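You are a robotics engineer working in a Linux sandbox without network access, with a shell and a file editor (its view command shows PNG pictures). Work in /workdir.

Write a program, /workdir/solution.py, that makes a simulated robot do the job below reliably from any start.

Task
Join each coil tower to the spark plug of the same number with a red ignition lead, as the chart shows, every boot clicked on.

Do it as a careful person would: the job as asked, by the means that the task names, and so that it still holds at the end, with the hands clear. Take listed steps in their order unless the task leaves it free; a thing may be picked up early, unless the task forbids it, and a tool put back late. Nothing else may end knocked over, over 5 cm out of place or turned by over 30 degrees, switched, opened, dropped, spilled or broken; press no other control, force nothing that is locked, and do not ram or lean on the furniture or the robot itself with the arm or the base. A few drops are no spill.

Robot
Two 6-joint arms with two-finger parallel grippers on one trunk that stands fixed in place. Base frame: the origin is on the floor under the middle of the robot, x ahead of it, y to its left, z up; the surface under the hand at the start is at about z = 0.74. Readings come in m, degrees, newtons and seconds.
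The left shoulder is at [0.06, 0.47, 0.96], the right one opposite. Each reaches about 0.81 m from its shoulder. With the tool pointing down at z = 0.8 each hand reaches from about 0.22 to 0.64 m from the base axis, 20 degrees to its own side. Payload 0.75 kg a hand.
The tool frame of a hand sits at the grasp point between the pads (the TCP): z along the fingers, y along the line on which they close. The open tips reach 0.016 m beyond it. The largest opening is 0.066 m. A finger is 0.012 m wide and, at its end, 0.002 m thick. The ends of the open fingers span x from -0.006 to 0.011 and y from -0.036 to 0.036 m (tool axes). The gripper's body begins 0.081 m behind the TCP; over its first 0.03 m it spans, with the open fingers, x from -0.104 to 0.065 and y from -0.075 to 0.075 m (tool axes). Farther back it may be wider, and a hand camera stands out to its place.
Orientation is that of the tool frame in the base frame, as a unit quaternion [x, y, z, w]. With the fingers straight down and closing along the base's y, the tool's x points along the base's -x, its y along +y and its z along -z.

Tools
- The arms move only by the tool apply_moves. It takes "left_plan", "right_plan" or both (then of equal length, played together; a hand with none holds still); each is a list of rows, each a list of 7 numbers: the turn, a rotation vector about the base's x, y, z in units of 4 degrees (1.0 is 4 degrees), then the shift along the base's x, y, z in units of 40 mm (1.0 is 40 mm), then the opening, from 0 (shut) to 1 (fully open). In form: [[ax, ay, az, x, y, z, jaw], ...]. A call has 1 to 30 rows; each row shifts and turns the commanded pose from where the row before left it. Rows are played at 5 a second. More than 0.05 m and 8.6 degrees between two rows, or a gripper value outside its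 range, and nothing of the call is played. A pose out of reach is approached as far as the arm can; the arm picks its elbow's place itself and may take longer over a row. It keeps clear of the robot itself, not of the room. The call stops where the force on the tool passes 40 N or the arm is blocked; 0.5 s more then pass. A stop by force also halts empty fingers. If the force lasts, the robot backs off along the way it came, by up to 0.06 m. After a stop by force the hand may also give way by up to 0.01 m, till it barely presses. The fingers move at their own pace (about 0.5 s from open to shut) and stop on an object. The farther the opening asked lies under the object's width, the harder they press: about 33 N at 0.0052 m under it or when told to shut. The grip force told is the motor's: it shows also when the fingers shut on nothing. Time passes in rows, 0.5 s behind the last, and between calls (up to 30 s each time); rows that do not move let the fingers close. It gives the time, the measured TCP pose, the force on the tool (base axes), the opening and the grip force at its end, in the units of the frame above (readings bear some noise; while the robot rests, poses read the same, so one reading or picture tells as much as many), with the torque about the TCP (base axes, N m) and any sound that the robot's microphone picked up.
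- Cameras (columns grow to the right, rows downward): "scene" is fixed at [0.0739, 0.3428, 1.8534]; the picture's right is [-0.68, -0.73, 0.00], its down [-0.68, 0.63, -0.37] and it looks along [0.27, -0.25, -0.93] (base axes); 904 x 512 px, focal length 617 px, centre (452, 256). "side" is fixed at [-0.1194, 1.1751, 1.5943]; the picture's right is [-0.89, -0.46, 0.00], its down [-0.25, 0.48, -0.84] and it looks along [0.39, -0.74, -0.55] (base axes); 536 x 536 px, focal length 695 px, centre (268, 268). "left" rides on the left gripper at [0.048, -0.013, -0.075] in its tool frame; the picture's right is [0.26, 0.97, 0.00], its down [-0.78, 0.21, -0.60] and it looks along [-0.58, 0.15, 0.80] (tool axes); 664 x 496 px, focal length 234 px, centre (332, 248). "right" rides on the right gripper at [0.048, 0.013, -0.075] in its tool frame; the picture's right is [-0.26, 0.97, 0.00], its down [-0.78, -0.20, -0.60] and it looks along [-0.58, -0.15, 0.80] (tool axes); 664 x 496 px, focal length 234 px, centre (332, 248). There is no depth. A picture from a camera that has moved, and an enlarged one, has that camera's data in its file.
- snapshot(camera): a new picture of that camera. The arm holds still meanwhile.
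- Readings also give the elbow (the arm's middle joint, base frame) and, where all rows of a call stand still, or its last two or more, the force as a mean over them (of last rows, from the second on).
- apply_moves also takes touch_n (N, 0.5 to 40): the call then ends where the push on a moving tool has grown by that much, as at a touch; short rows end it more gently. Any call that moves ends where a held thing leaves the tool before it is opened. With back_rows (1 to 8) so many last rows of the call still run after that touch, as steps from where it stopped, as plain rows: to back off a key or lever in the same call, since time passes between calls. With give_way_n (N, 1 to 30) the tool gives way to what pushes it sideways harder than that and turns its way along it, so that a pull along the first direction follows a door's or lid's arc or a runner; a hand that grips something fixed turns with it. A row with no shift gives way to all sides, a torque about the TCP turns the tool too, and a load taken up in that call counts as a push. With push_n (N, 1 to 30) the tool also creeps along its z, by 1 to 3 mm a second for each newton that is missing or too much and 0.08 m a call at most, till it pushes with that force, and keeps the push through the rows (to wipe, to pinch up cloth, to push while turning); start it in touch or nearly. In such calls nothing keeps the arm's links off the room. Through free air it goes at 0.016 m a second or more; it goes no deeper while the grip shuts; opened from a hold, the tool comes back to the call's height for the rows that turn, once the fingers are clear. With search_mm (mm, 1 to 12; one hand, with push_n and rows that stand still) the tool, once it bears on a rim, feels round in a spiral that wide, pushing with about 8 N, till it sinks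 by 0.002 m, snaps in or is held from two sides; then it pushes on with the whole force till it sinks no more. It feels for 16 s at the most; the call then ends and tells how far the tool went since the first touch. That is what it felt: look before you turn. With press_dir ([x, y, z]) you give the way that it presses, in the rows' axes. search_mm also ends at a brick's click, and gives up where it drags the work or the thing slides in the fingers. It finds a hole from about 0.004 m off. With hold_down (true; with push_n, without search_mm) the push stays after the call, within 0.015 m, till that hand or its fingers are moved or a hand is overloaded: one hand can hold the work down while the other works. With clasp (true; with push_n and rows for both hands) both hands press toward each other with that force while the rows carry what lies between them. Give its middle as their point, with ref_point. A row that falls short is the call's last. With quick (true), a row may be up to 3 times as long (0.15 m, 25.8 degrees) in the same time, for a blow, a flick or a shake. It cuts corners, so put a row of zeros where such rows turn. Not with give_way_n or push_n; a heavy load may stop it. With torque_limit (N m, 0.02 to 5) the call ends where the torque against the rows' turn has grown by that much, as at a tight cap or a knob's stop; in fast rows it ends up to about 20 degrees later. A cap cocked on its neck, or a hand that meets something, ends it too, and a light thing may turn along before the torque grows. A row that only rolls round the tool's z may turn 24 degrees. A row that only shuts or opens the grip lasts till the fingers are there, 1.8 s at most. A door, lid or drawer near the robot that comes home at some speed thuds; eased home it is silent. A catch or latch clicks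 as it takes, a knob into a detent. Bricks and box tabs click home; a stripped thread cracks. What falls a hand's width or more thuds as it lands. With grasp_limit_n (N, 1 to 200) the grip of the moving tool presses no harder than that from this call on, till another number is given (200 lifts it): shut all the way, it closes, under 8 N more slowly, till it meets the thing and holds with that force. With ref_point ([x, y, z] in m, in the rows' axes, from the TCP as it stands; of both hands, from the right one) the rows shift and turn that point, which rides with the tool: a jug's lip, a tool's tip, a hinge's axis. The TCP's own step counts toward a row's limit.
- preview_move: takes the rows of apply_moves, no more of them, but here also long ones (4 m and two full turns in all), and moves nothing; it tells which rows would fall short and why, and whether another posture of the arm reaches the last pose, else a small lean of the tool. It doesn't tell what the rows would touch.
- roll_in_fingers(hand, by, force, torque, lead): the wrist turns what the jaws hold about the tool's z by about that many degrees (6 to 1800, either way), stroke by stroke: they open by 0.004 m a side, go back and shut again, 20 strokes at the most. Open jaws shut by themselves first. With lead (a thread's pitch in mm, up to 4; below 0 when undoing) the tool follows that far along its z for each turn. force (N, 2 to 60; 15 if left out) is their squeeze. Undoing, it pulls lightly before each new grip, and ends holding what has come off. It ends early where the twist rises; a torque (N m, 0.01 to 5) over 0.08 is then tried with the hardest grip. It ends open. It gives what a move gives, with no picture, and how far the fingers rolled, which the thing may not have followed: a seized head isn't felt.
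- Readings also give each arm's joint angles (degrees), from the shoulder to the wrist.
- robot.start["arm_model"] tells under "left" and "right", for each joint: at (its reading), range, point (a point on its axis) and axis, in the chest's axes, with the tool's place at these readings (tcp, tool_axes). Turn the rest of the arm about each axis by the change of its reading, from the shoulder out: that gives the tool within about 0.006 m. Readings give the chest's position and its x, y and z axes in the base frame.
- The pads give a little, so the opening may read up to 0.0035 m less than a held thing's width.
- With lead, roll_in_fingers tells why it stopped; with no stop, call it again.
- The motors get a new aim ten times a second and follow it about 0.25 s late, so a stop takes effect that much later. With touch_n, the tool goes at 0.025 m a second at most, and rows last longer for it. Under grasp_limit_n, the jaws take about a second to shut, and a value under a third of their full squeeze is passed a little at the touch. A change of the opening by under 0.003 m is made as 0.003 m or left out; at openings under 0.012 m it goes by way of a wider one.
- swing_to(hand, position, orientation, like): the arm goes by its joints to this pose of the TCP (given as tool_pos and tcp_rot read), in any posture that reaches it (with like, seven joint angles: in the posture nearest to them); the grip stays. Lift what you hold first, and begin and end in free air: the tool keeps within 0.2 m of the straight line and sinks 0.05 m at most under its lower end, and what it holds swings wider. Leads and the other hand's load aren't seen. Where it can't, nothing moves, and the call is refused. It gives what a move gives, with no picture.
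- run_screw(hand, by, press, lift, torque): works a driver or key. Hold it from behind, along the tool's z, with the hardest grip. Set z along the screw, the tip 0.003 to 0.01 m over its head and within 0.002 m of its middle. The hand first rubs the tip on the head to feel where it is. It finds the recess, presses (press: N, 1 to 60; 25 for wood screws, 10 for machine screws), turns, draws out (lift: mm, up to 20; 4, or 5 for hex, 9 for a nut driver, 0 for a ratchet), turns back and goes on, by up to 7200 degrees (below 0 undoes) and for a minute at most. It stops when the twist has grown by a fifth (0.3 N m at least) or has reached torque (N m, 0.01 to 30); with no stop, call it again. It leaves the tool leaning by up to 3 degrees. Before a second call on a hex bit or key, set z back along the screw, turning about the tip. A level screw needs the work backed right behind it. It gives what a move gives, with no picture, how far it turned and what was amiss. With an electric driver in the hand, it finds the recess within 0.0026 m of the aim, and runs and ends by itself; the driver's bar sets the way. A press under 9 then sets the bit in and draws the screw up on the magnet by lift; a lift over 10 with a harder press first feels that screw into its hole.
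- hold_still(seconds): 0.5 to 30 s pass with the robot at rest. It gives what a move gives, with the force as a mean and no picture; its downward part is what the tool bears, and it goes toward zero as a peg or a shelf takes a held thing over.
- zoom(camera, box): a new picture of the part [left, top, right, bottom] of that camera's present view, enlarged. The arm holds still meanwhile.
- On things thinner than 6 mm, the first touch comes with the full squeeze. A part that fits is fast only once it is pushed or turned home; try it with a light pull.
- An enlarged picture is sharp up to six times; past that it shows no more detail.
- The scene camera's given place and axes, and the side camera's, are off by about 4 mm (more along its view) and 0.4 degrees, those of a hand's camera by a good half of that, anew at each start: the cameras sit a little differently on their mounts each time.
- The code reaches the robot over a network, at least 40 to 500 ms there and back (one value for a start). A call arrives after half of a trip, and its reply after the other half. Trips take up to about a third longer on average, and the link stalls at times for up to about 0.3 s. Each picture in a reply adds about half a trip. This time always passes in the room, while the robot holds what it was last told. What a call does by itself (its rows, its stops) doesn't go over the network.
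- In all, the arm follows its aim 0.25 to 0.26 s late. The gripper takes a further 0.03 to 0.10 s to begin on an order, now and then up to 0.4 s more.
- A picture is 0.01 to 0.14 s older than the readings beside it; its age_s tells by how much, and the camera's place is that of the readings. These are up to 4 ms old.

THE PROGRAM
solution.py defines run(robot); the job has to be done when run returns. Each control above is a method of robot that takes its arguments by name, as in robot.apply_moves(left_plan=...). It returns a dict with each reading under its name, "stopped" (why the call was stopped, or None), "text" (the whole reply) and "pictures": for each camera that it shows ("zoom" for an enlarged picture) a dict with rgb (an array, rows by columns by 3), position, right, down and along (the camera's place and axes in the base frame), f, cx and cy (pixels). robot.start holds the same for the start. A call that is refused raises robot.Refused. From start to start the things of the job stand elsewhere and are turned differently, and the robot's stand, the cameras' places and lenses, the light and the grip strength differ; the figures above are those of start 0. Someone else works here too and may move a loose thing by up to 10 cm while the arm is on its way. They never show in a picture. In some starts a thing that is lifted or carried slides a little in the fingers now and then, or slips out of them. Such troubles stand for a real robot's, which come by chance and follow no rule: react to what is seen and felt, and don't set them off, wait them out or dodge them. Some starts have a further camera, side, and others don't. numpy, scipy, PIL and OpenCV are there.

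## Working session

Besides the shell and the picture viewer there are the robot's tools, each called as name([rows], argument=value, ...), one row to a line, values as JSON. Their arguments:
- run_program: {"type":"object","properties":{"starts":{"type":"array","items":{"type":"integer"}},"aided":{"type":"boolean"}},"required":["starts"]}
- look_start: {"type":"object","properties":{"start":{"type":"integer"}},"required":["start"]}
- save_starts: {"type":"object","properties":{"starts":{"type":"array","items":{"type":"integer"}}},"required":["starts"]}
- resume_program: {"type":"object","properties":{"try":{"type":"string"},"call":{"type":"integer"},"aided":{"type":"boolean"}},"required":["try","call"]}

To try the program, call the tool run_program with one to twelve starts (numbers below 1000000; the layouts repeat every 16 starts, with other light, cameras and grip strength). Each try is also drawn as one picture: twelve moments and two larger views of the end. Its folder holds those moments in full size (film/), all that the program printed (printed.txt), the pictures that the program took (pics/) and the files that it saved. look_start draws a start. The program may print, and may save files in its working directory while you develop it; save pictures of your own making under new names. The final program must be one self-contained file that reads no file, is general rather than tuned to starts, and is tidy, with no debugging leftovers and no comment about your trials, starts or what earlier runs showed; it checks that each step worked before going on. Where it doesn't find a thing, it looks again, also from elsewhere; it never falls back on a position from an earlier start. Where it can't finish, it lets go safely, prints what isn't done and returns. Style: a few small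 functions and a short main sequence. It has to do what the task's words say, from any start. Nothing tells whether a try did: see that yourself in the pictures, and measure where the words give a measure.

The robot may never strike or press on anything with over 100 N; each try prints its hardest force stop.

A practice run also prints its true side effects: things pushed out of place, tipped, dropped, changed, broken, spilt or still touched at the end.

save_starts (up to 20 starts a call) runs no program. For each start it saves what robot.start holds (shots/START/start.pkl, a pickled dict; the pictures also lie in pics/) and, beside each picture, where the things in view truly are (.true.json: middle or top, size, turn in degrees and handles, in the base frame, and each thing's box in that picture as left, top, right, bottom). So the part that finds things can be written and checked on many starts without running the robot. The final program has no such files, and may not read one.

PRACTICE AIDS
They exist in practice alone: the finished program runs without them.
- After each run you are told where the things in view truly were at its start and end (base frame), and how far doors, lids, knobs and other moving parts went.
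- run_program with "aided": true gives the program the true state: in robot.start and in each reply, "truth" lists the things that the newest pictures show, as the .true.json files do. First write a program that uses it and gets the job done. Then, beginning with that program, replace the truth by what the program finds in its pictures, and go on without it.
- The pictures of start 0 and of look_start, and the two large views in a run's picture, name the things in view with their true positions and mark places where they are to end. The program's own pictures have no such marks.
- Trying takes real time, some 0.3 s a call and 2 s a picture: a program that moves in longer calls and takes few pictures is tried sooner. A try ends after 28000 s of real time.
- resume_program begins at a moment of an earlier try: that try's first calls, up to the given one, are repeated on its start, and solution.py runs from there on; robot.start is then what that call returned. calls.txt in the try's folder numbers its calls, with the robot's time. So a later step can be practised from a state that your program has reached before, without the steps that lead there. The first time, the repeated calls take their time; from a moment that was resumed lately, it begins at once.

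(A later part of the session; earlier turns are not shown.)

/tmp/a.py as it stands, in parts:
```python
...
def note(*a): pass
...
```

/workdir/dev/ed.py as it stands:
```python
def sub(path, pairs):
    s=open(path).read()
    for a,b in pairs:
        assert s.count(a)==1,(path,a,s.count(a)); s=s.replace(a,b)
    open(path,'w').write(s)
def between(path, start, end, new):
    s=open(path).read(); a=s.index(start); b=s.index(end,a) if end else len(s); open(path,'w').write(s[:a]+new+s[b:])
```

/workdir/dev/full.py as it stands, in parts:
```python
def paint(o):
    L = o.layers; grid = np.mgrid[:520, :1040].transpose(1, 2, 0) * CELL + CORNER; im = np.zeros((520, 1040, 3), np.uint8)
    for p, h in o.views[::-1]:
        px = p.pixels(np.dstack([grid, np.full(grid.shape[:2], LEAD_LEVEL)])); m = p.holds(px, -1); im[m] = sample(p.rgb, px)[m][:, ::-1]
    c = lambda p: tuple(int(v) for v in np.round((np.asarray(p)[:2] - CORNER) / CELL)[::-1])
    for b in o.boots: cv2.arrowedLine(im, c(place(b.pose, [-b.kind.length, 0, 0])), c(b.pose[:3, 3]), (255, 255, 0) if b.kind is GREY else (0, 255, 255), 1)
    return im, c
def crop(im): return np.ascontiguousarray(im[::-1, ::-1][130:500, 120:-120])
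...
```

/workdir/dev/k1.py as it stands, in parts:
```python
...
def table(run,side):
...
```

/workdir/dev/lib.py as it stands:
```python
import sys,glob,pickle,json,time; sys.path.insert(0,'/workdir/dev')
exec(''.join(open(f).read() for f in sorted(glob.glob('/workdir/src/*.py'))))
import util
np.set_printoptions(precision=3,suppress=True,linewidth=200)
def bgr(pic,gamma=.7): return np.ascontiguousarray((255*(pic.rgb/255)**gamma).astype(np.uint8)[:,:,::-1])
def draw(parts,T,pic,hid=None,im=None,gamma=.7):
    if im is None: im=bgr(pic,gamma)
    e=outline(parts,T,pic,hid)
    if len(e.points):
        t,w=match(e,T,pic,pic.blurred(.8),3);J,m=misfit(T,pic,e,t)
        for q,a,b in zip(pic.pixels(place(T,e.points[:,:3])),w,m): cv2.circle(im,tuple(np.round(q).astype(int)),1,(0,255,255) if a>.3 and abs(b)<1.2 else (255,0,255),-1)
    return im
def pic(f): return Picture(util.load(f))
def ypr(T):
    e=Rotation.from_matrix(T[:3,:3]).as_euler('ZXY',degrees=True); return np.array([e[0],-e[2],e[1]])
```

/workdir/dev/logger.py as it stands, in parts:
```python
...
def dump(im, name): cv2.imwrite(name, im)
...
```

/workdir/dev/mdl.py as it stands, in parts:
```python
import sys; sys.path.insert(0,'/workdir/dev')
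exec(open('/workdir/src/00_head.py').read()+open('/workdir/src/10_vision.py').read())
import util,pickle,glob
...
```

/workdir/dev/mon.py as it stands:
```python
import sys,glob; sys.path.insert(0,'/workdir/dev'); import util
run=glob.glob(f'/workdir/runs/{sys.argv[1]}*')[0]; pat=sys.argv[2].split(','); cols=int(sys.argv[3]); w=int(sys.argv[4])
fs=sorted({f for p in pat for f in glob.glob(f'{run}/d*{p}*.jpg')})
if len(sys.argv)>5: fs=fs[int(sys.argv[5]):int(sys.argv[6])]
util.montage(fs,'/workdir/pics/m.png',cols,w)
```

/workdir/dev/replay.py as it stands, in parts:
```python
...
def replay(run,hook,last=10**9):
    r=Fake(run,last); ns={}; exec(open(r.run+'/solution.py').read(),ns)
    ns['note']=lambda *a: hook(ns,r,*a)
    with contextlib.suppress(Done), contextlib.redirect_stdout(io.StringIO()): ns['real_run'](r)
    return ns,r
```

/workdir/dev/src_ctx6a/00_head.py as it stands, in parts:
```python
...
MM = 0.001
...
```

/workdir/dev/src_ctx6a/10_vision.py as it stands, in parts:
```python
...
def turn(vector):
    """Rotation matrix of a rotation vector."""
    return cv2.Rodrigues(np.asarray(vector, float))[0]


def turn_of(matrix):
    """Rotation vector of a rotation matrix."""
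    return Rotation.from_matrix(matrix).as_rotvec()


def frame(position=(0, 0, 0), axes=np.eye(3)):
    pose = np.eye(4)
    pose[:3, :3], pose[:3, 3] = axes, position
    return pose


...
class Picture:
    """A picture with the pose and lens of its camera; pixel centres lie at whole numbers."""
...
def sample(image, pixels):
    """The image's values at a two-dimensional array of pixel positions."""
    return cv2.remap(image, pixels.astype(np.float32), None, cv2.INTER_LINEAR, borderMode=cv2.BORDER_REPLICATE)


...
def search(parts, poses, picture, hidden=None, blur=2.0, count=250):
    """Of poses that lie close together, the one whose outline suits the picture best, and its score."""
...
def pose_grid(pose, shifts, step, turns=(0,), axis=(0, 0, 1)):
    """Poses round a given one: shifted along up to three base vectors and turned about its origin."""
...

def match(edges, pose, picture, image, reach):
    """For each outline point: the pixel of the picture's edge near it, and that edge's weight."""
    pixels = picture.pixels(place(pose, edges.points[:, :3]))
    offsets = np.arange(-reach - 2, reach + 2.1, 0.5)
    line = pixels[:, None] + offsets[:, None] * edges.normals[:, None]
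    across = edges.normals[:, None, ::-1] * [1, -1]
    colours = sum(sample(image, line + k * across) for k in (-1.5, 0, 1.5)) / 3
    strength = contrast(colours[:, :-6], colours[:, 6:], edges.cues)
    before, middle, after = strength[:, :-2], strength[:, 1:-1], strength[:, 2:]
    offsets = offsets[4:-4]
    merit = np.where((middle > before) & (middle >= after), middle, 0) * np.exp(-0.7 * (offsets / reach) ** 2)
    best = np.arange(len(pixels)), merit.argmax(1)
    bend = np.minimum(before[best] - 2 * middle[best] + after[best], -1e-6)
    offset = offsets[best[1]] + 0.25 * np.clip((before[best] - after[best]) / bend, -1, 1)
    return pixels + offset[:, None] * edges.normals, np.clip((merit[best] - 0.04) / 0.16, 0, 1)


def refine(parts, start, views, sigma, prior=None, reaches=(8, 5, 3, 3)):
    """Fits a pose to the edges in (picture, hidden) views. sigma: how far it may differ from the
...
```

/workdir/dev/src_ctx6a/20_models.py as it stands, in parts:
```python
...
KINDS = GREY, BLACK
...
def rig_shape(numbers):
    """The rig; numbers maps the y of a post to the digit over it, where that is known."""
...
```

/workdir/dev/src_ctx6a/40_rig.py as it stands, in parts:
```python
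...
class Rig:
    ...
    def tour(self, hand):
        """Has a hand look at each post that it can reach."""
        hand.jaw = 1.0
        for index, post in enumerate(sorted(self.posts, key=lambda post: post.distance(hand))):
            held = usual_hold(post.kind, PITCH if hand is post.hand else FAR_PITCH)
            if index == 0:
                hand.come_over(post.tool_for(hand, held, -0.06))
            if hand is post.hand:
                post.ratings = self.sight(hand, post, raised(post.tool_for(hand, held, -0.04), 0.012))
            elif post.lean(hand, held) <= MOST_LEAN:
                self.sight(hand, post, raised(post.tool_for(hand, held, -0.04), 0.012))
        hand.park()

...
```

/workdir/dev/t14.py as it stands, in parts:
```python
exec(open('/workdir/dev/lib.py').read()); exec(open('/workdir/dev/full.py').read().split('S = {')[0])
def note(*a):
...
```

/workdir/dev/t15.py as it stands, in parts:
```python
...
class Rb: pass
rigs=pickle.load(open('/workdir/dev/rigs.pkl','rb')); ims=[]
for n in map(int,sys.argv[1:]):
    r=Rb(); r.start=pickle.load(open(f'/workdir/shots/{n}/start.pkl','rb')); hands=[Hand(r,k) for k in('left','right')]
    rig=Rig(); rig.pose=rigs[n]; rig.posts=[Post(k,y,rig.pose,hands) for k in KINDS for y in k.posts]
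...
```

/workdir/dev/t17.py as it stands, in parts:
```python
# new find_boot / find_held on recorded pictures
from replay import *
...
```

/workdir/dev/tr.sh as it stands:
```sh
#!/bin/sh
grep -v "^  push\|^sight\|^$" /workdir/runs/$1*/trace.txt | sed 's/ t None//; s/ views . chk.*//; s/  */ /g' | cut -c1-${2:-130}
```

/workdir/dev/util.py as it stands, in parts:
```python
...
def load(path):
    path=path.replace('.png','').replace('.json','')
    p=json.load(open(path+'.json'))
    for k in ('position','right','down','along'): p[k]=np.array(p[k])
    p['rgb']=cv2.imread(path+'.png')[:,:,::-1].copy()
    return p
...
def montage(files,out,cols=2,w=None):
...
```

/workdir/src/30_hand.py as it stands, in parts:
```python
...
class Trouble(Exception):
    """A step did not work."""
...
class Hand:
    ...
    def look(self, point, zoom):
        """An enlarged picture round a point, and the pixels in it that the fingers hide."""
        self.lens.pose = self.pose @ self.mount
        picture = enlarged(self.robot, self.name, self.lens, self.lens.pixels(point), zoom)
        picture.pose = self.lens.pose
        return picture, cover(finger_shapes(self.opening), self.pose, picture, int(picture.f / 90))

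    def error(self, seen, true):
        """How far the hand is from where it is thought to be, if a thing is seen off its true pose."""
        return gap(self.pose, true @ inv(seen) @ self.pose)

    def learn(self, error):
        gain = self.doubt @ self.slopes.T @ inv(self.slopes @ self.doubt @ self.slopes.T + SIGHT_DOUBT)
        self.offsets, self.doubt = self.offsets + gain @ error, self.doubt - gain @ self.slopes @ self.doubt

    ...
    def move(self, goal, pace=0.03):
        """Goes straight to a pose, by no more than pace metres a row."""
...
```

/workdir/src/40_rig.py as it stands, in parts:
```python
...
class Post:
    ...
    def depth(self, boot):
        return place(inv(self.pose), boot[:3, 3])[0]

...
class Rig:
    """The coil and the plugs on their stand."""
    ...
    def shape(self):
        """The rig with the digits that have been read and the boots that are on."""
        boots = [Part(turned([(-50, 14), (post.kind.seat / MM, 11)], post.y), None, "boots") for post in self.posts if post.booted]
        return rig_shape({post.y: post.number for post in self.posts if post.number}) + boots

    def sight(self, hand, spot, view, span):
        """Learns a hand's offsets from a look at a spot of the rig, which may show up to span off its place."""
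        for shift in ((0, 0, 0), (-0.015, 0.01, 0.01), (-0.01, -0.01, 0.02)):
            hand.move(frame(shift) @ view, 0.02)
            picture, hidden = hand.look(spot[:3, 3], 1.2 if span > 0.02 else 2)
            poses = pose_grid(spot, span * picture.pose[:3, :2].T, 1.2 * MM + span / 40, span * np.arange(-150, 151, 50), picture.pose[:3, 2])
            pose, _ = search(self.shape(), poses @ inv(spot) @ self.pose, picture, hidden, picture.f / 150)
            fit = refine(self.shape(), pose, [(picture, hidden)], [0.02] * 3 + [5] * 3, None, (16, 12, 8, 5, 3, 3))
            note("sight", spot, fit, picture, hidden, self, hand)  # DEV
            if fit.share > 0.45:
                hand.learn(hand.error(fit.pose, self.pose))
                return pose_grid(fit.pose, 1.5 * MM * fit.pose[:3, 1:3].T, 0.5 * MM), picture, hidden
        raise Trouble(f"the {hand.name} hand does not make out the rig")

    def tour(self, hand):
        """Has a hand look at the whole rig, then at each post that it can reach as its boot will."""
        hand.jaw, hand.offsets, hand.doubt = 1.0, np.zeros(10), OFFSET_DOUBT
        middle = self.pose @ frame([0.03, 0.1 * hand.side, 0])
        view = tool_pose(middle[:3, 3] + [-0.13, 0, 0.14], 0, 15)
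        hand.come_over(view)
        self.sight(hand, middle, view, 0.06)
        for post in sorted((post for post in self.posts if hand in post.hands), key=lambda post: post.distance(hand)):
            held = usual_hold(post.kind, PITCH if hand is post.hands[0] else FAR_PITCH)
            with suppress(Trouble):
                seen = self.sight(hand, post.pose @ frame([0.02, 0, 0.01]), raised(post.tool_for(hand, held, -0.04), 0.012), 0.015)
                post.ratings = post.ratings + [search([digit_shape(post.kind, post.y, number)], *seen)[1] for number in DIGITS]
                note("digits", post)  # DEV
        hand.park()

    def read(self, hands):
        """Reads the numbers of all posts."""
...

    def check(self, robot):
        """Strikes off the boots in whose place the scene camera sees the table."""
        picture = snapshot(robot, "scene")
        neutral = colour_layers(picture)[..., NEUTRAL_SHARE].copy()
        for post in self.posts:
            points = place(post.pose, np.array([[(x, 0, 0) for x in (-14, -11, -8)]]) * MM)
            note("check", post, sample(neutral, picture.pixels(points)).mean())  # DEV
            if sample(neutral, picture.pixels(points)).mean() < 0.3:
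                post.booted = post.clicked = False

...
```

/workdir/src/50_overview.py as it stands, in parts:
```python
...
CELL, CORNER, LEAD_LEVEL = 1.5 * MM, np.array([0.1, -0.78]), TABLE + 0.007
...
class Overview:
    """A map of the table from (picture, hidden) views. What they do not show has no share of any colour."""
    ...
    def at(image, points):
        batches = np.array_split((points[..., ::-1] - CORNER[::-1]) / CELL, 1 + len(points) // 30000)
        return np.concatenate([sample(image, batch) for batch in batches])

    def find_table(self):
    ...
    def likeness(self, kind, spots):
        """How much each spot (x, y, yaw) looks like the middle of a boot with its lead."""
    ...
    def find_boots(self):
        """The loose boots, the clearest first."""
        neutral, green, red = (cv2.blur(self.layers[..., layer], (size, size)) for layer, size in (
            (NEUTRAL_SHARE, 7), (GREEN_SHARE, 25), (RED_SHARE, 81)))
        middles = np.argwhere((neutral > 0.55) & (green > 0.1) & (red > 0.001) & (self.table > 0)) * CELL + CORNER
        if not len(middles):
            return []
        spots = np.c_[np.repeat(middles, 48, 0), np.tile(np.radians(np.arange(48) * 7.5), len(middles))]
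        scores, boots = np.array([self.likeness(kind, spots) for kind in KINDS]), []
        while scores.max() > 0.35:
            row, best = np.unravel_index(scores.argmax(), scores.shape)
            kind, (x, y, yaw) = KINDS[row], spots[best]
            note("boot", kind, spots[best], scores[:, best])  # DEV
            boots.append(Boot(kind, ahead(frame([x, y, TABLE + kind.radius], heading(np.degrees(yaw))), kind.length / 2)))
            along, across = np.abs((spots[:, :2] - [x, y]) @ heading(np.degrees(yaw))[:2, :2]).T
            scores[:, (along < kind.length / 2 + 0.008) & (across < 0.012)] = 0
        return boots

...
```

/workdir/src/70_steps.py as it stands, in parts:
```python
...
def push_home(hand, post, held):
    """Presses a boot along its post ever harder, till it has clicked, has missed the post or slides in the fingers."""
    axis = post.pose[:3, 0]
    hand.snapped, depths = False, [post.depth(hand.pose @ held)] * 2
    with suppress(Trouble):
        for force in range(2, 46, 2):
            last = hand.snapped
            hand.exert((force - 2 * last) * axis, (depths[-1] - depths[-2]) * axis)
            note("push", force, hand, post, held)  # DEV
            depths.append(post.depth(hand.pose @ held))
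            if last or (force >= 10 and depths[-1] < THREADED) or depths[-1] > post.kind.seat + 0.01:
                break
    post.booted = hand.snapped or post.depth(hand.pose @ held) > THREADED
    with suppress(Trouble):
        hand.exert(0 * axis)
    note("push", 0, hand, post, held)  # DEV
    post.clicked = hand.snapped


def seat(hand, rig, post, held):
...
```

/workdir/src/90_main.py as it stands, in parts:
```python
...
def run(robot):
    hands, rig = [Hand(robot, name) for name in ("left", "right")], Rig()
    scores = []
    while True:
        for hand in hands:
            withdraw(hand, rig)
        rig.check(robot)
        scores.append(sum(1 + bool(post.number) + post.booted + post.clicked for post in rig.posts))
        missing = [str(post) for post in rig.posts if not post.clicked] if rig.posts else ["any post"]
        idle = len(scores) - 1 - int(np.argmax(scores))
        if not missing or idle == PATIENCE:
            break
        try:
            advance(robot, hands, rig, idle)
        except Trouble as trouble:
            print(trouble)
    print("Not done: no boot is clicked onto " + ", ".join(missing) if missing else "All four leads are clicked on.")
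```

View /workdir/pics/m.png

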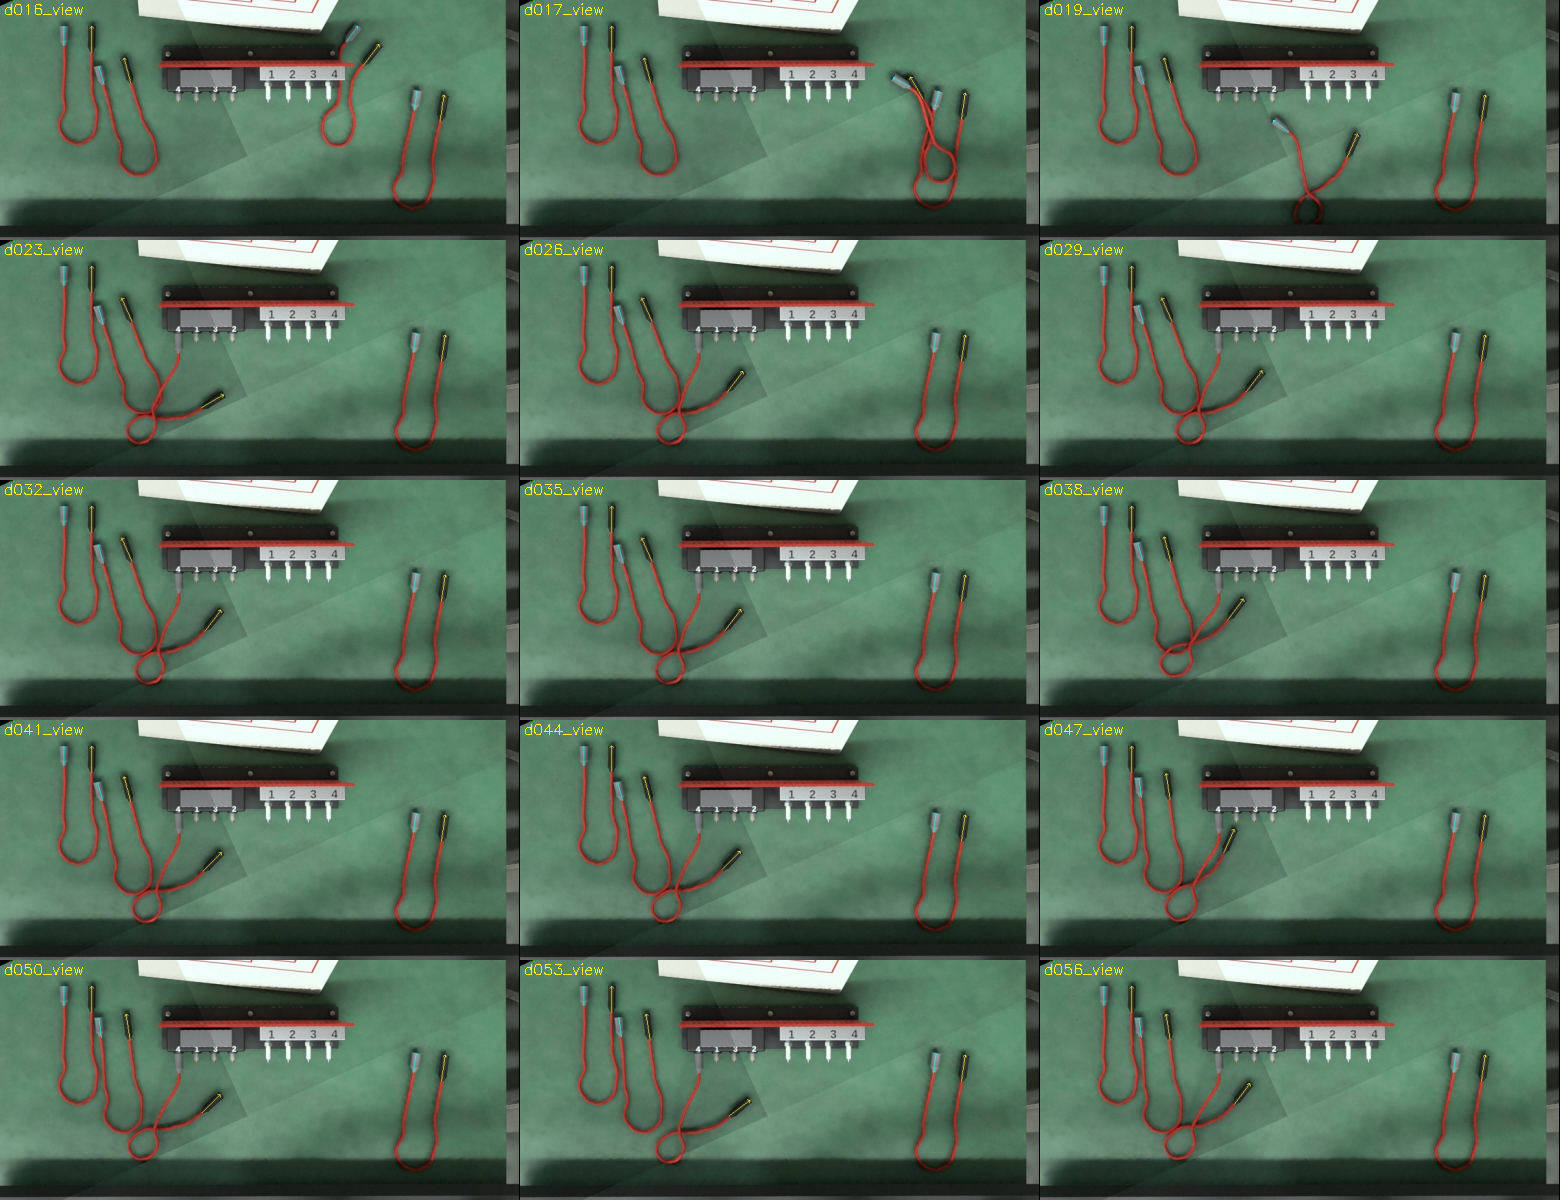

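```bash
cd /workdir && dev/tr.sh 028_start79 120 | grep -v "^down\|^aim\|^held\|^lying" | head -110; python3 dev/mon.py 028_start79 view 4 440 0 200
```

```text
VIEW 14 call 42 t1.00 p1.00 t1.00 t1.00 t1.00 p0.99 p0.96 p0.77
partner leads -6.0:#1[0.46 0.42] -1.8:#3[-0.1 -0.17] -2.9:#4[0.17 0.12] -4.0:#2[-0.32 -0.37]
grasp r tower 3 c 0.5 [ 0.51 -0.13] [ 8. 30. 0.] SEAT
lifted 50 z 0.8282 w 0.0187 [ 0.5 0.9 -2.9]
VIEW 18 call 87 p1.00 t1.00 t1.00 t1.00 p0.99 p0.99 p0.97
partner 19 [53.4 4.3 60.1 92. ] totals [ 67.2 0. 73.9 105.7 55.7] len 0.48
grasp r plug 3 c 0.0 [ 0.45 -0.17] [-45. 22. 0.] SEAT
lifted 95 z 0.8265 w 0.011 [ 0.2 0.8 -3.1]
VIEW 23 call 130 t1.00 p1.00 t1.00 t1.00 p0.99 p0.97
partner leads -4.0:#1[0.46 0.42] 1.1:#4[0.17 0.12] 0.0:#2[-0.32 -0.37]
grasp l plug 4 c 1.3 [0.42 0.1 ] [-52. 22. 0.] LAY [ 0.45 -0.06] -30.0
lifted 138 z 0.8298 w 0.011 [-0.2 0.6 -3.6]
VIEW 25 call 153 p1.00 t1.00 p0.99 t0.99 p0.82 t0.45
partner leads -4.0:#1[0.42 0.39] -2.0:#2[-0.32 -0.37] 0.1:#4[ 0.16 -0.04]
grasp l tower 4 c 1.5 [0.51 0.14] [-8. 22. 0.] SEAT
the boot lies out of the hand's way
VIEW 27 call 163 p1.00 t1.00 t0.99 p0.99 p0.82 t0.45
partner leads -3.7:#1[0.42 0.39] 0.0:#4[ 0.16 -0.04] -2.4:#2[-0.32 -0.37]
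grasp l tower 4 c 1.5 [0.51 0.14] [-8. 30. 10.] SEAT
lifted 171 z 0.8016 w 0.0185 [ 0.6 -3.4 -16.2]
the boot does not lie right in the fingers
VIEW 30 call 189 t1.00 t0.99 p0.99 t0.98 p0.96 p0.79
partner leads 2.5:#4[ 0.15 -0. ] -2.7:#1[0.41 0.38] -1.8:#2[-0.32 -0.37]
grasp l tower 4 c -0.4 [0.45 0.13] [-15. 30. 0.] SEAT
lifted 197 z 0.8299 w 0.0187 [-1.7 -0.9 -3.8]
VIEW 34 call 228 t1.00 t0.99 p0.99 p0.99 p0.89
partner 35 [ 4.7 81.3 5.5] totals [ 0. 94.4 0.7 55.2] len 0.468
grasp l plug 4 c 1.3 [ 0.39 -0.05] [-52. 22. 0.] LAY [ 0.47 -0.04] 0.0
lifted 236 z 0.8241 w 0.0098 [ 0. 0.4 -4.4]
VIEW 37 call 250 t1.00 p1.00 p0.99 t0.98 p0.90
partner 38 [ 4.4 75.5 5.2] totals [ 0. 89.1 0.9 55.6] len 0.474
grasp r plug 4 c 1.3 [ 0.47 -0.06] [-22. 22. 0.] LAY [ 0.45 -0.1 ] -15.0
lifted 258 z 0.8234 w 0.011 [ 0.9 0.7 -2.8]
VIEW 40 call 272 t1.00 p1.00 p0.99 t0.99 p0.92
partner 41 [ 4. 62.9 6.3] totals [ 0. 76.9 3.2 56. ] len 0.474
grasp r plug 4 c 1.2 [ 0.45 -0.13] [-45. 22. 10.] LAY [0.48 0. ] 30.0
lifted 280 z 0.8271 w 0.011 [ 0. -0.2 -3.1]
VIEW 43 call 294 t1.00 t1.00 p0.99 p0.94 p0.93
partner 44 [76.3 6.4 4.1] totals [90.2 2.3 0. 55.9] len 0.474
grasp r plug 4 c -0.3 [ 0.49 -0.05] [-22. 30. 0.] SEAT
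lifted 302 z 0.8228 w 0.0151 [ 0.4 1.1 -3.2]
VIEW 48 call 336 t1.00 t1.00 p0.99 p0.88
partner leads 0.1:#1[0.33 0.31] 0.0:#2[-0.32 -0.37]
grasp l tower 1 c 0.0 [0.37 0.3 ] [90. 22. 0.] SEAT
lifted 344 z 0.8358 w 0.0192 [ 0. 0.4 -2.8]
VIEW 52 call 387 t1.00 p0.99 t1.00 p0.99 t0.37
partner 53 [48.7] totals [46.7 0. ] len 0.486
grasp l plug 1 c 3.7 back 0.14 HIDDEN [ 0.45 -0.22] [-77. 22. 0.] LAY [ 0.4 -0.1] -66.2
lifted 394 z 0.8241 w 0.0048 [ 1. -1.3 -4.4]
STOP 396 stopped in row 4 (left hand): the force on the tool passed its limit at 58 N (the readings are from after the s
stopped in row 4 (left hand): the force on the tool passed its limit at 58 N (the readings are from after the stop); the
VIEW 54 call 419 t1.00 p0.99 t1.00 p0.99
partner 55 [49.2] totals [47. 0.] len 0.486
grasp l plug 1 c 3.6 back 0.04 HIDDEN [0.45 0.17] [44. 22. 0.] LAY [0.4 0.17] 0.9
lifted 426 z 0.8214 w 0.0055 [ 3.9 -2.7 -8.6]
STOP 428 stopped in row 5 (left hand): the force on the tool passed its limit at 48 N (the readings are from after the s
stopped in row 5 (left hand): the force on the tool passed its limit at 48 N (the readings are from after the stop); the
VIEW 56 call 451 t1.00 p0.99 t1.00 p0.99 t0.39
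partner 57 [49.9] totals [47.8 0. ] len 0.492
grasp l plug 1 c 3.6 back 0.16 HIDDEN [ 0.49 -0.23] [-70. 10. 10.] LAY [ 0.4 -0.08] -58.8
lifted 458 z 0.8241 w 0.0048 [ 2.2 -2.3 -3.9]
STOP 460 stopped in row 4 (left hand): the force on the tool passed its limit at 57 N (the readings are from after the s
stopped in row 4 (left hand): the force on the tool passed its limit at 57 N (the readings are from after the stop); the
VIEW 58 call 483 t1.00 p0.99 t1.00 p0.99 t0.46
partner 59 [49.4] totals [47.4 0. ] len 0.492
grasp r plug 1 c 3.2 back 0.18 HIDDEN [ 0.49 -0.23] [-76. 22. 10.] LAY [ 0.49 -0.23] 38.2
lifted 490 z 0.8275 w 0.0046 [ 1.7 1.1 -5.1]
STOP 492 stopped in row 7 (right hand): the force on the tool passed its limit at 45 N (the readings are from after the 
stopped in row 7 (right hand): the force on the tool passed its limit at 45 N (the readings are from after the stop); th
VIEW 60 call 515 t1.00 p0.99 t1.00 p0.99 t0.40
partner 61 [49.9] totals [47.9 0. ] len 0.486
grasp r plug 1 c 3.1 back 0.04 HIDDEN [ 0.49 -0.23] [-43. 22. -0.] LAY [ 0.41 -0.11] -56.9
lifted 522 z 0.8126 w 0.0007 [ 15.3 2.2 -22. ]
the lead is caught
VIEW 62 call 545 t1.00 p0.99 t1.00 p0.99 t0.39
partner 63 [49.5] totals [47.5 0. ] len 0.492
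grasp l plug 1 c 2.3 back 0.16 HIDDEN [ 0.49 -0.22] [-74. 22. -10.] LAY [ 0.42 -0.08] -64.7
lifted 552 z 0.8225 w 0.0055 [ 0.9 -1.7 -4.2]
STOP 554 stopped in row 5 (left hand): the force on the tool passed its limit at 58 N (the readings are from after the s
stopped in row 5 (left hand): the force on the tool passed its limit at 58 N (the readings are from after the stop); the
VIEW 64 call 577 t1.00 p0.99 t1.00 p0.98 t0.36
partner 65 [49.5] totals [47.4 0. ] len 0.486
grasp r plug 1 c 1.4 back 0.09 HIDDEN [ 0.49 -0.22] [-44. 30. 0.] LAY [ 0.42 -0.11] -55.1
lifted 584 z 0.8225 w 0.0034 [ 7.8 1.9 -10.2]
STOP 586 stopped in row 8 (right hand): the arm was blocked; the commanded pose is now the measured one
stopped in row 8 (right hand): the arm was blocked; the commanded pose is now the measured one
VIEW 66 call 609 t1.00 p0.99 t1.00 p0.99
partner 67 [48.7] totals [46.7 0. ] len 0.48
grasp r plug 1 c 1.7 back 0.18 HIDDEN [ 0.49 -0.22] [-79. 30. 10.] LAY [ 0.49 -0.22] 44.8
lifted 616 z 0.827 w 0.0038 [ 1.5 0.1 -3.4]
STOP 618 stopped in row 6 (right hand): the force on the tool passed its limit at 42 N (the readings are from after the 
stopped in row 6 (right hand): the force on the tool passed its limit at 42 N (the readings are from after the stop); th
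VIEW 68 call 641 t1.00 p0.99 t1.00 p0.99
partner 69 [49.4] totals [47.4 0. ] len 0.486
grasp r plug 1 c 0.9 back 0.04 HIDDEN [ 0.48 -0.22] [-35. 0. -10.] LAY [ 0.4 -0.11] -53.3
lifted 648 z 0.8027 w 0.0 [ 22.3 7.3 -31. ]
the grasp failed
VIEW 70 call 667 t1.00 p0.99 t1.00 p0.99
partner 71 [49.2] totals [47.2 0. ] len 0.492
grasp r plug 1 c 0.3 back 0.04 HIDDEN [ 0.49 -0.21] [-38. 30. 0.] LAY [ 0.41 -0.1 ] -50.7
lifted 674 z 0.8306 w 0.0 [ 0.2 1.4 -2.6]
the grasp failed
VIEW 72 call 693 t1.00 p0.99 t1.00 p0.99
partner 73 [48.9] totals [46.9 0. ] len 0.492
grasp r plug 1 c -0.1 back 0.04 HIDDEN [ 0.49 -0.21] [143. -0. 22.] LAY [ 0.43 -0.11] -56.9
lifted 701 z 0.831 w 0.0 [ 0.1 0.5 -3.6]
the grasp failed
VIEW 74 call 721 t1.00 p0.99 t1.00 p0.99
partner 75 [49.5] totals [47.5 0. ] len 0.492
grasp r plug 1 c -0.3 back 0.04 HIDDEN [ 0.49 -0.22] [-48. 10. 10.] LAY [ 0.4 -0.11] -52.1
```

View /workdir/pics/m.png

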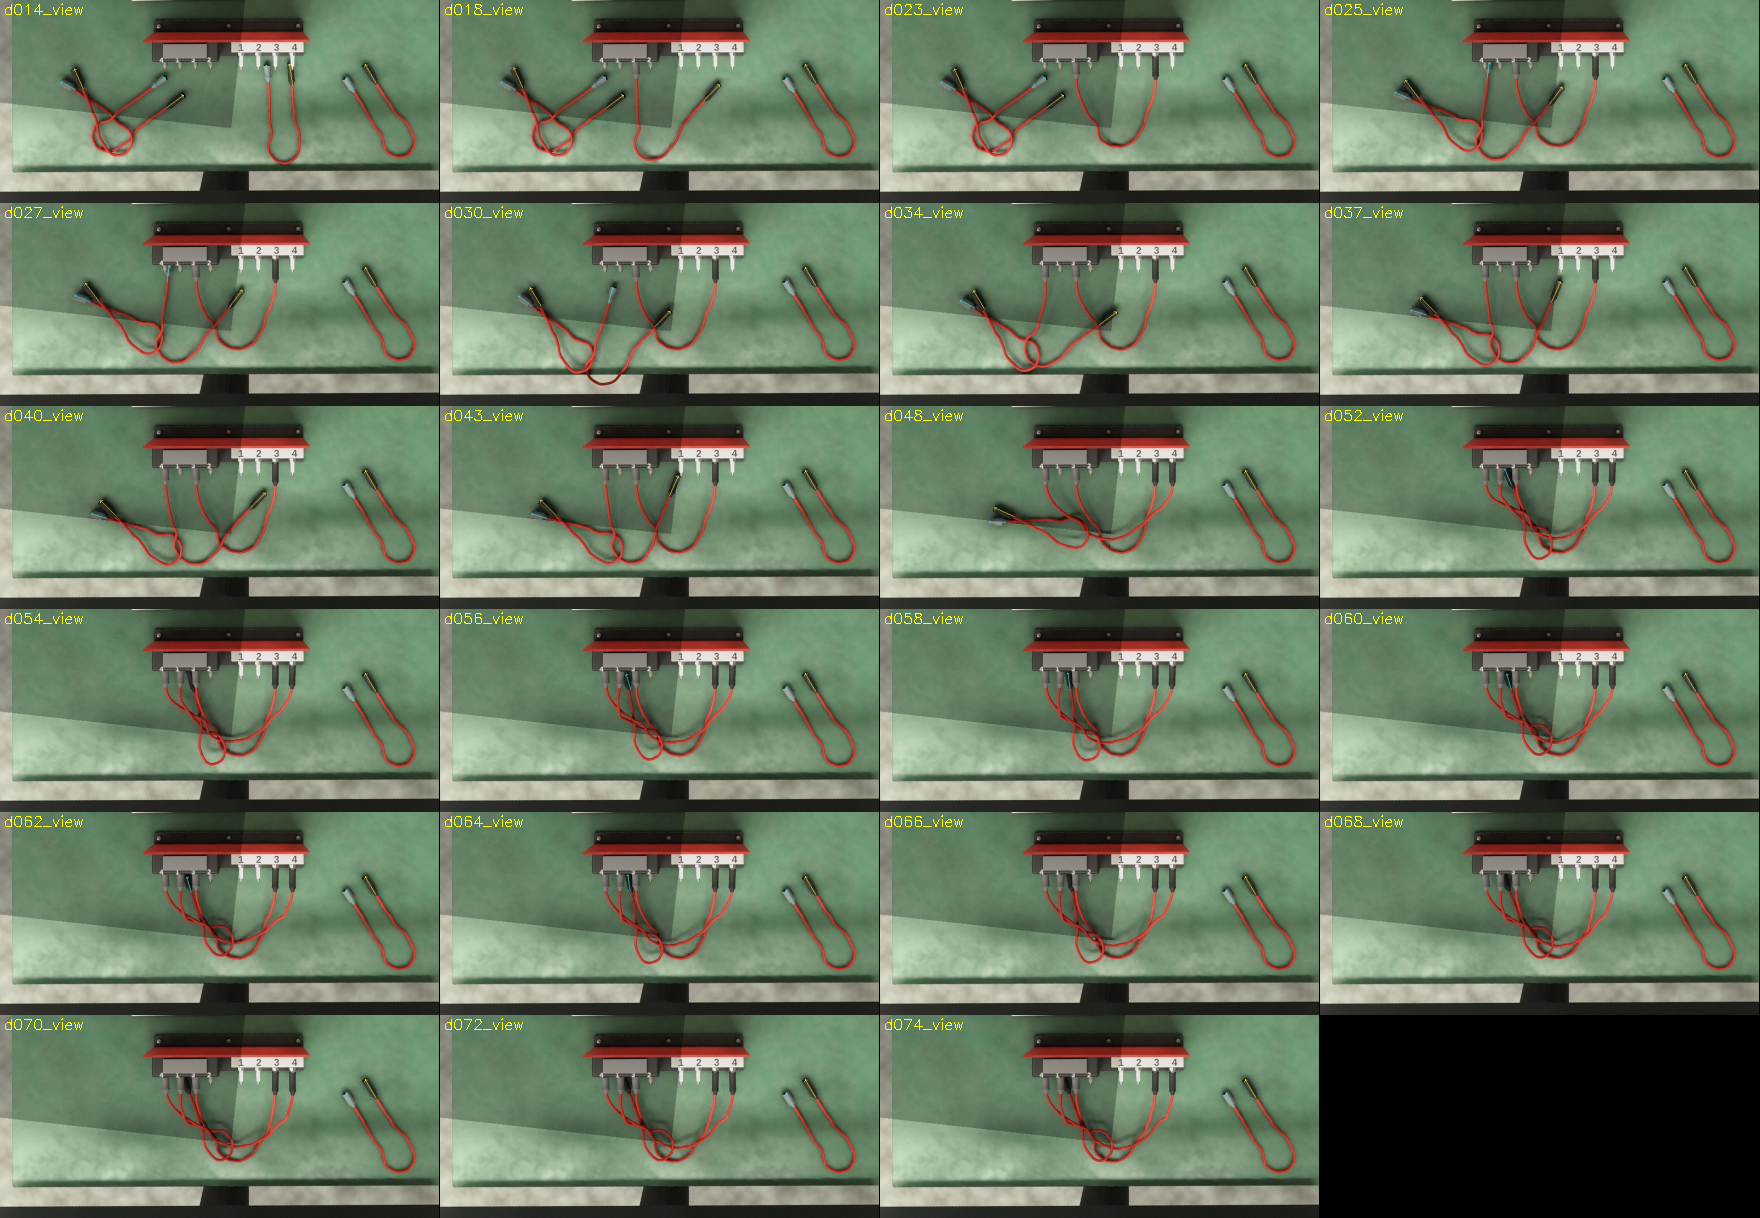

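```bash
cd /workdir && cp -r src dev/src_ctx7a
cat dev/ed.py; python3 - <<'E'
import sys; sys.path.insert(0,'dev')
from ed import *
sub('src/50_overview.py',[("""        batches = np.array_split((points[..., ::-1] - CORNER[::-1]) / CELL, 1 + len(points) // 30000)
        return np.concatenate([sample(image, batch) for batch in batches])
""","""        return sample(image, (points - CORNER)[..., ::-1] / CELL)
"""),("""        scores, boots = np.array([self.likeness(kind, spots) for kind in KINDS]), []
""","""        batches = np.array_split(spots, 1 + len(spots) // 10000)
        scores, boots = np.hstack([[self.likeness(kind, batch) for kind in KINDS] for batch in batches]), []
""")])
sub('src/70_steps.py',[("""    hand.snapped, depths = False, [post.depth(hand.pose @ held)] * 2
""","""    depths = [post.depth(hand.pose @ held)] * 2
"""),("post.kind.seat + 0.01:","post.kind.seat + 0.004:"),("""  # DEV
    post.clicked = hand.snapped
""","""  # DEV
""")])
sub('src/90_main.py',[("""        rig.check(robot)
""","""        rig.check(robot, hands)
""")])
sub('src/40_rig.py',[('''    def check(self, robot):
        """Strikes off the boots in whose place the scene camera sees the table."""
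''','''    def check(self, robot, hands):
        """Books a click that has been heard, and strikes off the boots in whose place the scene camera sees the table."""
        for hand in hands:
            for post in self.posts:
                post.clicked |= post.booted and hand.snapped
            hand.snapped = False
''')])
E
cat > dev/t19.py <<'E'
# dumps the wide looks of runs to /tmp/wide.pkl
from replay import *
out=[]
for run in sorted(glob.glob('/workdir/runs/028*/log.pkl')):
    name=run.split('/')[-2]; seen=set()
    def hook(ns,r,what,*a):
        if what!='sight': return
        spot,fit,pic,hid,rig,h=a
        if abs(abs((np.linalg.inv(rig.pose)@spot)[1,3])-.1)<1e-3 and h.name not in seen:
            seen.add(h.name); out.append((name,h.name,spot,rig.pose,dict(rgb=pic.rgb.astype(np.uint8),pose=pic.pose,f=pic.f,centre=pic.centre,size=pic.size),hid,fit.pose,fit.share))
            if len(seen)==2: raise Done
    replay(name,hook)
pickle.dump(out,open('/workdir/dev/wide.pkl','wb')); print(len(out))
E
cd dev && time python3 t19.py
```

```text
def sub(path, pairs):
    s=open(path).read()
    for a,b in pairs:
        assert s.count(a)==1,(path,a,s.count(a)); s=s.replace(a,b)
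    open(path,'w').write(s)
def between(path, start, end, new):
    s=open(path).read(); a=s.index(start); b=s.index(end,a) if end else len(s); open(path,'w').write(s[:a]+new+s[b:])
22
real	0m43.148s
user	0m41.200s
sys	0m3.781s
```

```bash
cd /workdir && cat > dev/t20.py <<'E'
exec(open('/workdir/dev/lib.py').read())
W=pickle.load(open('/workdir/dev/wide.pkl','rb')); rng=np.random.default_rng(0); shape=rig_shape({})
def mk(d):
    p=Picture.__new__(Picture); p.__dict__.update(d); p.rgb=p.rgb.astype(np.float32); return p
def old(p,hid,spot,rp):
    span=.06
    poses = pose_grid(spot, span * p.pose[:3, :2].T, 1.2 * MM + span / 40, span * np.arange(-150, 151, 50), p.pose[:3, 2])
    pose, s = search(shape, poses @ inv(spot) @ rp, p, hid, p.f / 150)
    return refine(shape, pose, [(p, hid)], [0.02] * 3 + [5] * 3, None, (16, 12, 8, 5, 3, 3))
def swings(p,most,step,roll):
    a=np.arange(-most,most+.01,step); T=np.tile(np.eye(4),(len(a)**2*len(roll),1,1))
    T[:,:3,:3]=Rotation.from_rotvec(list(product(a,a,roll)),degrees=True).as_matrix()
    return p.pose@T@inv(p.pose)
def new(p,hid,spot,rp):
    pose, s = search(shape, swings(p,12,.75,np.arange(-9,10,1.5))@rp, p, hid, p.f / 100)
    return refine(shape, pose, [(p, hid)], [0.02] * 3 + [5] * 3, None, (16, 12, 8, 5, 3, 3))
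def new2(p,hid,spot,rp):
    f=new(p,hid,spot,rp)
    return max([f]+[refine(shape, f.pose@frame([0,y,0]), [(p, hid)], [0.02] * 3 + [5] * 3, None, (16, 12, 8, 5, 3, 3)) for y in(-.042,.042)],key=lambda f:f.share)
for name,h,spot,rp,d,hid,fp,sh in W:
    p=mk(d); t=time.time(); f=new2(p,hid,spot,rp); t=time.time()-t; true=p.pose.copy(); true=rp@inv(f.pose)@true; D=inv(p.pose)@true
    out=[]
    for k in range(3):
        p.pose=true@frame(rng.normal(0,.007,3),turn(np.radians(rng.normal(0,3.5,3))))
        out.append('/'.join(f'{m(p,hid,spot,rp).share:.2f}' for m in (old,new,new2)))
    print(name[-2:],h[0],f'{sh:.2f} {f.share:.2f}',(D[:3,3]*1e3).round(),np.degrees(turn_of(D[:3,:3])).round(),*out,f'{t:.1f}s',flush=True)
E
time python3 dev/t20.py
```

```text
64 l 0.74 0.74 [ 3. -3. -7.] [ 1.  1. -4.] 0.74/0.74/0.74 0.74/0.74/0.74 0.44/0.74/0.74 0.6s
64 r 0.72 0.72 [ 2. -8. -6.] [-2.  2. -4.] 0.72/0.72/0.72 0.72/0.72/0.72 0.72/0.72/0.72 0.6s
65 l 0.70 0.70 [-7.  0. -5.] [ 1.  0. -5.] 0.70/0.70/0.70 0.46/0.70/0.70 0.70/0.70/0.70 0.7s
65 r 0.74 0.74 [-5.  1.  2.] [-0.  3. -5.] 0.74/0.74/0.74 0.74/0.74/0.74 0.74/0.74/0.74 0.7s
68 l 0.72 0.72 [-5. -4. -5.] [ 0.  3. -4.] 0.48/0.72/0.72 0.72/0.72/0.72 0.43/0.72/0.72 0.7s
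68 r 0.77 0.77 [ 0. -3. -1.] [ 1. -2.  2.] 0.77/0.77/0.77 0.77/0.77/0.77 0.77/0.77/0.77 0.7s
69 l 0.73 0.73 [-16.  -8. -12.] [ 1.  3. -5.] 0.73/0.73/0.73 0.46/0.73/0.73 0.73/0.73/0.73 0.6s
69 r 0.69 0.69 [-14.  -1.  -8.] [ 2. -2.  5.] 0.69/0.69/0.69 0.69/0.69/0.69 0.69/0.69/0.69 0.6s
70 l 0.46 0.76 [-13.  -1.   3.] [-1.  4. -3.] 0.47/0.76/0.76 0.76/0.76/0.76 0.76/0.76/0.76 0.7s
70 r 0.78 0.78 [-2. -1. -4.] [0. 3. 4.] 0.78/0.78/0.78 0.78/0.78/0.78 0.78/0.78/0.78 0.6s
71 l 0.75 0.75 [-12. -11. -10.] [-2. -0. -1.] 0.75/0.75/0.75 0.75/0.75/0.75 0.75/0.75/0.75 0.7s
71 r 0.79 0.79 [-13.   4.  -1.] [ 4. -3.  3.] 0.79/0.79/0.79 0.79/0.79/0.79 0.44/0.79/0.79 0.6s
72 l 0.73 0.73 [ 7. -0. -1.] [-0. -0. -0.] 0.74/0.73/0.73 0.73/0.73/0.73 0.73/0.73/0.73 0.6s
72 r 0.79 0.79 [ 5. -2. -0.] [ 1.  1. -2.] 0.37/0.79/0.79 0.79/0.79/0.79 0.79/0.79/0.79 0.6s
74 l 0.76 0.76 [-3.  9.  6.] [ 5.  4. -5.] 0.76/0.76/0.76 0.45/0.76/0.76 0.45/0.76/0.76 0.7s
74 r 0.74 0.74 [-1.  2.  5.] [-2.  0. -3.] 0.74/0.74/0.74 0.74/0.74/0.74 0.44/0.74/0.74 0.7s
75 l 0.46 0.75 [ 2. 15. 13.] [ 4.  1. -3.] 0.74/0.75/0.75 0.34/0.75/0.75 0.37/0.47/0.75 0.7s
75 r 0.69 0.69 [5. 7. 7.] [2. 1. 3.] 0.69/0.69/0.69 0.69/0.69/0.69 0.70/0.69/0.69 0.7s
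78 l 0.66 0.66 [ -6. -12. -11.] [-4. -4.  4.] 0.66/0.66/0.66 0.66/0.66/0.66 0.65/0.66/0.66 0.6s
78 r 0.80 0.80 [ 0. -9. -8.] [-1.  1.  2.] 0.80/0.80/0.80 0.80/0.80/0.80 0.80/0.80/0.80 0.7s
79 l 0.77 0.77 [1. 0. 2.] [-0.  2.  1.] 0.77/0.77/0.77 0.78/0.77/0.77 0.77/0.77/0.77 0.6s
79 r 0.74 0.74 [ 8. -0. -4.] [ 1. -1.  5.] 0.74/0.74/0.74 0.74/0.74/0.74 0.74/0.74/0.74 0.7s
real	2m11.671s
user	1m58.288s
sys	0m10.633s
```

```bash
cd /workdir && python3 - <<'E'
import sys; sys.path.insert(0,'dev')
from ed import *
sub('src/10_vision.py',[('''def match(edges''','''def swings(picture, most):
    """Turns of the room about a camera, by up to so many degrees about each of its axes."""
    angles = np.arange(-most, most + 0.1, 0.75)
    turns = np.tile(np.eye(4), (len(angles) ** 2 * len(angles[::2]), 1, 1))
    turns[:, :3, :3] = Rotation.from_rotvec(list(product(angles, angles, angles[::2])), degrees=True).as_matrix()
    return picture.pose @ turns @ inv(picture.pose)


def match(edges''')])
between('src/40_rig.py','    def sight(','    def tour(','''    def sight(self, hand, spot, view, wide=False):
        """Learns a hand's offsets from a look at a spot of the rig. A wide look is also tried one post to each side."""
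        for shift in ((0, 0, 0), (-0.015, 0.01, 0.01), (-0.01, -0.01, 0.02)):
            hand.move(frame(shift) @ view, 0.02)
            picture, hidden = hand.look(spot[:3, 3], 1.2 if wide else 2)
            pose, _ = search(self.shape(), swings(picture, 12 if wide else 4.5) @ self.pose, picture, hidden, picture.f / 100)
            fits = []
            for slip in (0, -0.042, 0.042) if wide else (0,):
                start = (fits[0].pose if fits else pose) @ frame([0, slip, 0])
                fits.append(refine(self.shape(), start, [(picture, hidden)], [0.02] * 3 + [5] * 3, None, (16, 12, 8, 5, 3, 3)))
            fit = max(fits, key=lambda fit: fit.share)
            note("sight", spot, fit, picture, hidden, self, hand)  # DEV
            if fit.share > (0.55 if wide else 0.45):
                hand.learn(hand.error(fit.pose, self.pose))
                return pose_grid(fit.pose, 1.5 * MM * fit.pose[:3, 1:3].T, 0.5 * MM), picture, hidden
        raise Trouble(f"the {hand.name} hand does not make out the rig")

''')
sub('src/40_rig.py',[("self.sight(hand, middle, view, 0.06)","self.sight(hand, middle, view, wide=True)"),(", -0.04), 0.012), 0.015)",", -0.04), 0.012))")])
E
git diff --no-index --stat dev/src_ctx7a src | cat
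cat shots/0/pics/000_scene.true.json | head -c 1500; grep -h "^sight [0-9]" runs/028*/trace.txt | awk '$4!=100 && $4!=-100 {print $5}' | sort -n | uniq -c | awk '{printf "%s:%s ",$2,$1}'
```

```text
{"time_s": 0.0, "things": [{"name": "red ignition lead", "centre": [0.447, 0.582, 0.746], "corners": [[0.564, 0.575, 0.748], [0.36, 0.627, 0.743], [0.351, 0.575, 0.743], [0.564, 0.533, 0.749]], "top_z": 0.749, "box": [167, 368, 244, 498]}, {"name": "grey coil boot", "centre": [0.584, 0.53, 0.751], "size": [0.019, 0.019, 0.044], "yaw": 82.0, "tilt": 96, "foot_top_z": [0.739, 0.763], "box": [172, 346, 192, 371]}, {"name": "black plug boot", "centre": [0.591, 0.567, 0.75], "size": [0.018, 0.018, 0.06], "yaw": 73.0, "tilt": 95, "foot_top_z": [0.739, 0.761], "box": [153, 353, 172, 387]}, {"name": "red ignition lead", "centre": [0.476, 0.415, 0.744], "corners": [[0.603, 0.381, 0.749], [0.411, 0.485, 0.743], [0.382, 0.434, 0.743], [0.56, 0.331, 0.749]], "top_z": 0.749, "box": [243, 298, 301, 419]}, {"name": "grey coil boot", "centre": [0.62, 0.372, 0.75], "size": [0.019, 0.019, 0.044], "yaw": -119.0, "tilt": 90, "foot_top_z": [0.74, 0.759], "box": [236, 276, 250, 300]}, {"name": "black plug boot", "centre": [0.585, 0.318, 0.749], "size": [0.018, 0.018, 0.06], "yaw": -119.0, "tilt": 90, "foot_top_z": [0.74, 0.758], "box": [271, 267, 284, 299]}, {"name": "red ignition lead", "centre": [0.316, -0.101, 0.746], "corners": [[0.453, -0.113, 0.749], [0.249, -0.035, 0.744], [0.222, -0.094, 0.744], [0.398, -0.189, 0.752]], "top_z": 0.752, "box": [488, 187, 568, 293]}, {"name": "grey coil boot", "centre": [0.472, -0.12, 0.75], "size": [0.019, 0.019, 0.044], "yaw": -109.0, "tilt": 90, "foot_top0.16:4 0.17:7 0.22:1 0.24:2 0.25:3 0.26:5 0.29:8 0.3:12 0.31:1 0.32:1 0.33:6 0.34:7 0.35:5 0.36:1 0.37:3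 0.38:6 0.39:31 0.4:22 0.41:1 0.45:1 0.46:3 0.47:4 0.48:1 0.49:4 0.5:8 0.51:6 0.52:9 0.53:7 0.54:7 0.55:1 0.56:2 0.57:3 0.58:5 0.59:3 0.61:2 0.62:1 0.63:3 0.64:8 0.65:16 0.66:15 0.67:10 0.68:11 0.69:24 0.7:14 0.71:17 0.72:16 0.73:21 0.74:17 0.75:14 0.76:11 0.77:14 0.78:20 0.79:14 0.8:3 0.83:1 bash: git: command not found
```

```bash
cd /workdir && cat > /tmp/a.py <<'E'
exec(open('/workdir/dev/lib.py').read())
def note(*a): pass
exec('def paint'+open('/workdir/dev/full.py').read().split('S = {')[0].split("def paint")[1])
rigs=pickle.load(open('/workdir/dev/rigs.pkl','rb')); ims=[]
for n in range(16):
    st=pickle.load(open(f'/workdir/shots/{n}/start.pkl','rb')); p=Picture(st['pictures']['scene'])
    rig=Rig(); rig.pose=rigs[n]
    o=Overview([(p,np.zeros(p.rgb.shape[:2],bool))],rig); im,c=paint(o); im=crop(im); cv2.putText(im,str(n),(5,30),0,1,(0,255,255),2); ims.append(im)
util.montage(ims,'/workdir/pics/layouts.png',4,470)
E
python3 /tmp/a.py
```

```text
(no output)
```

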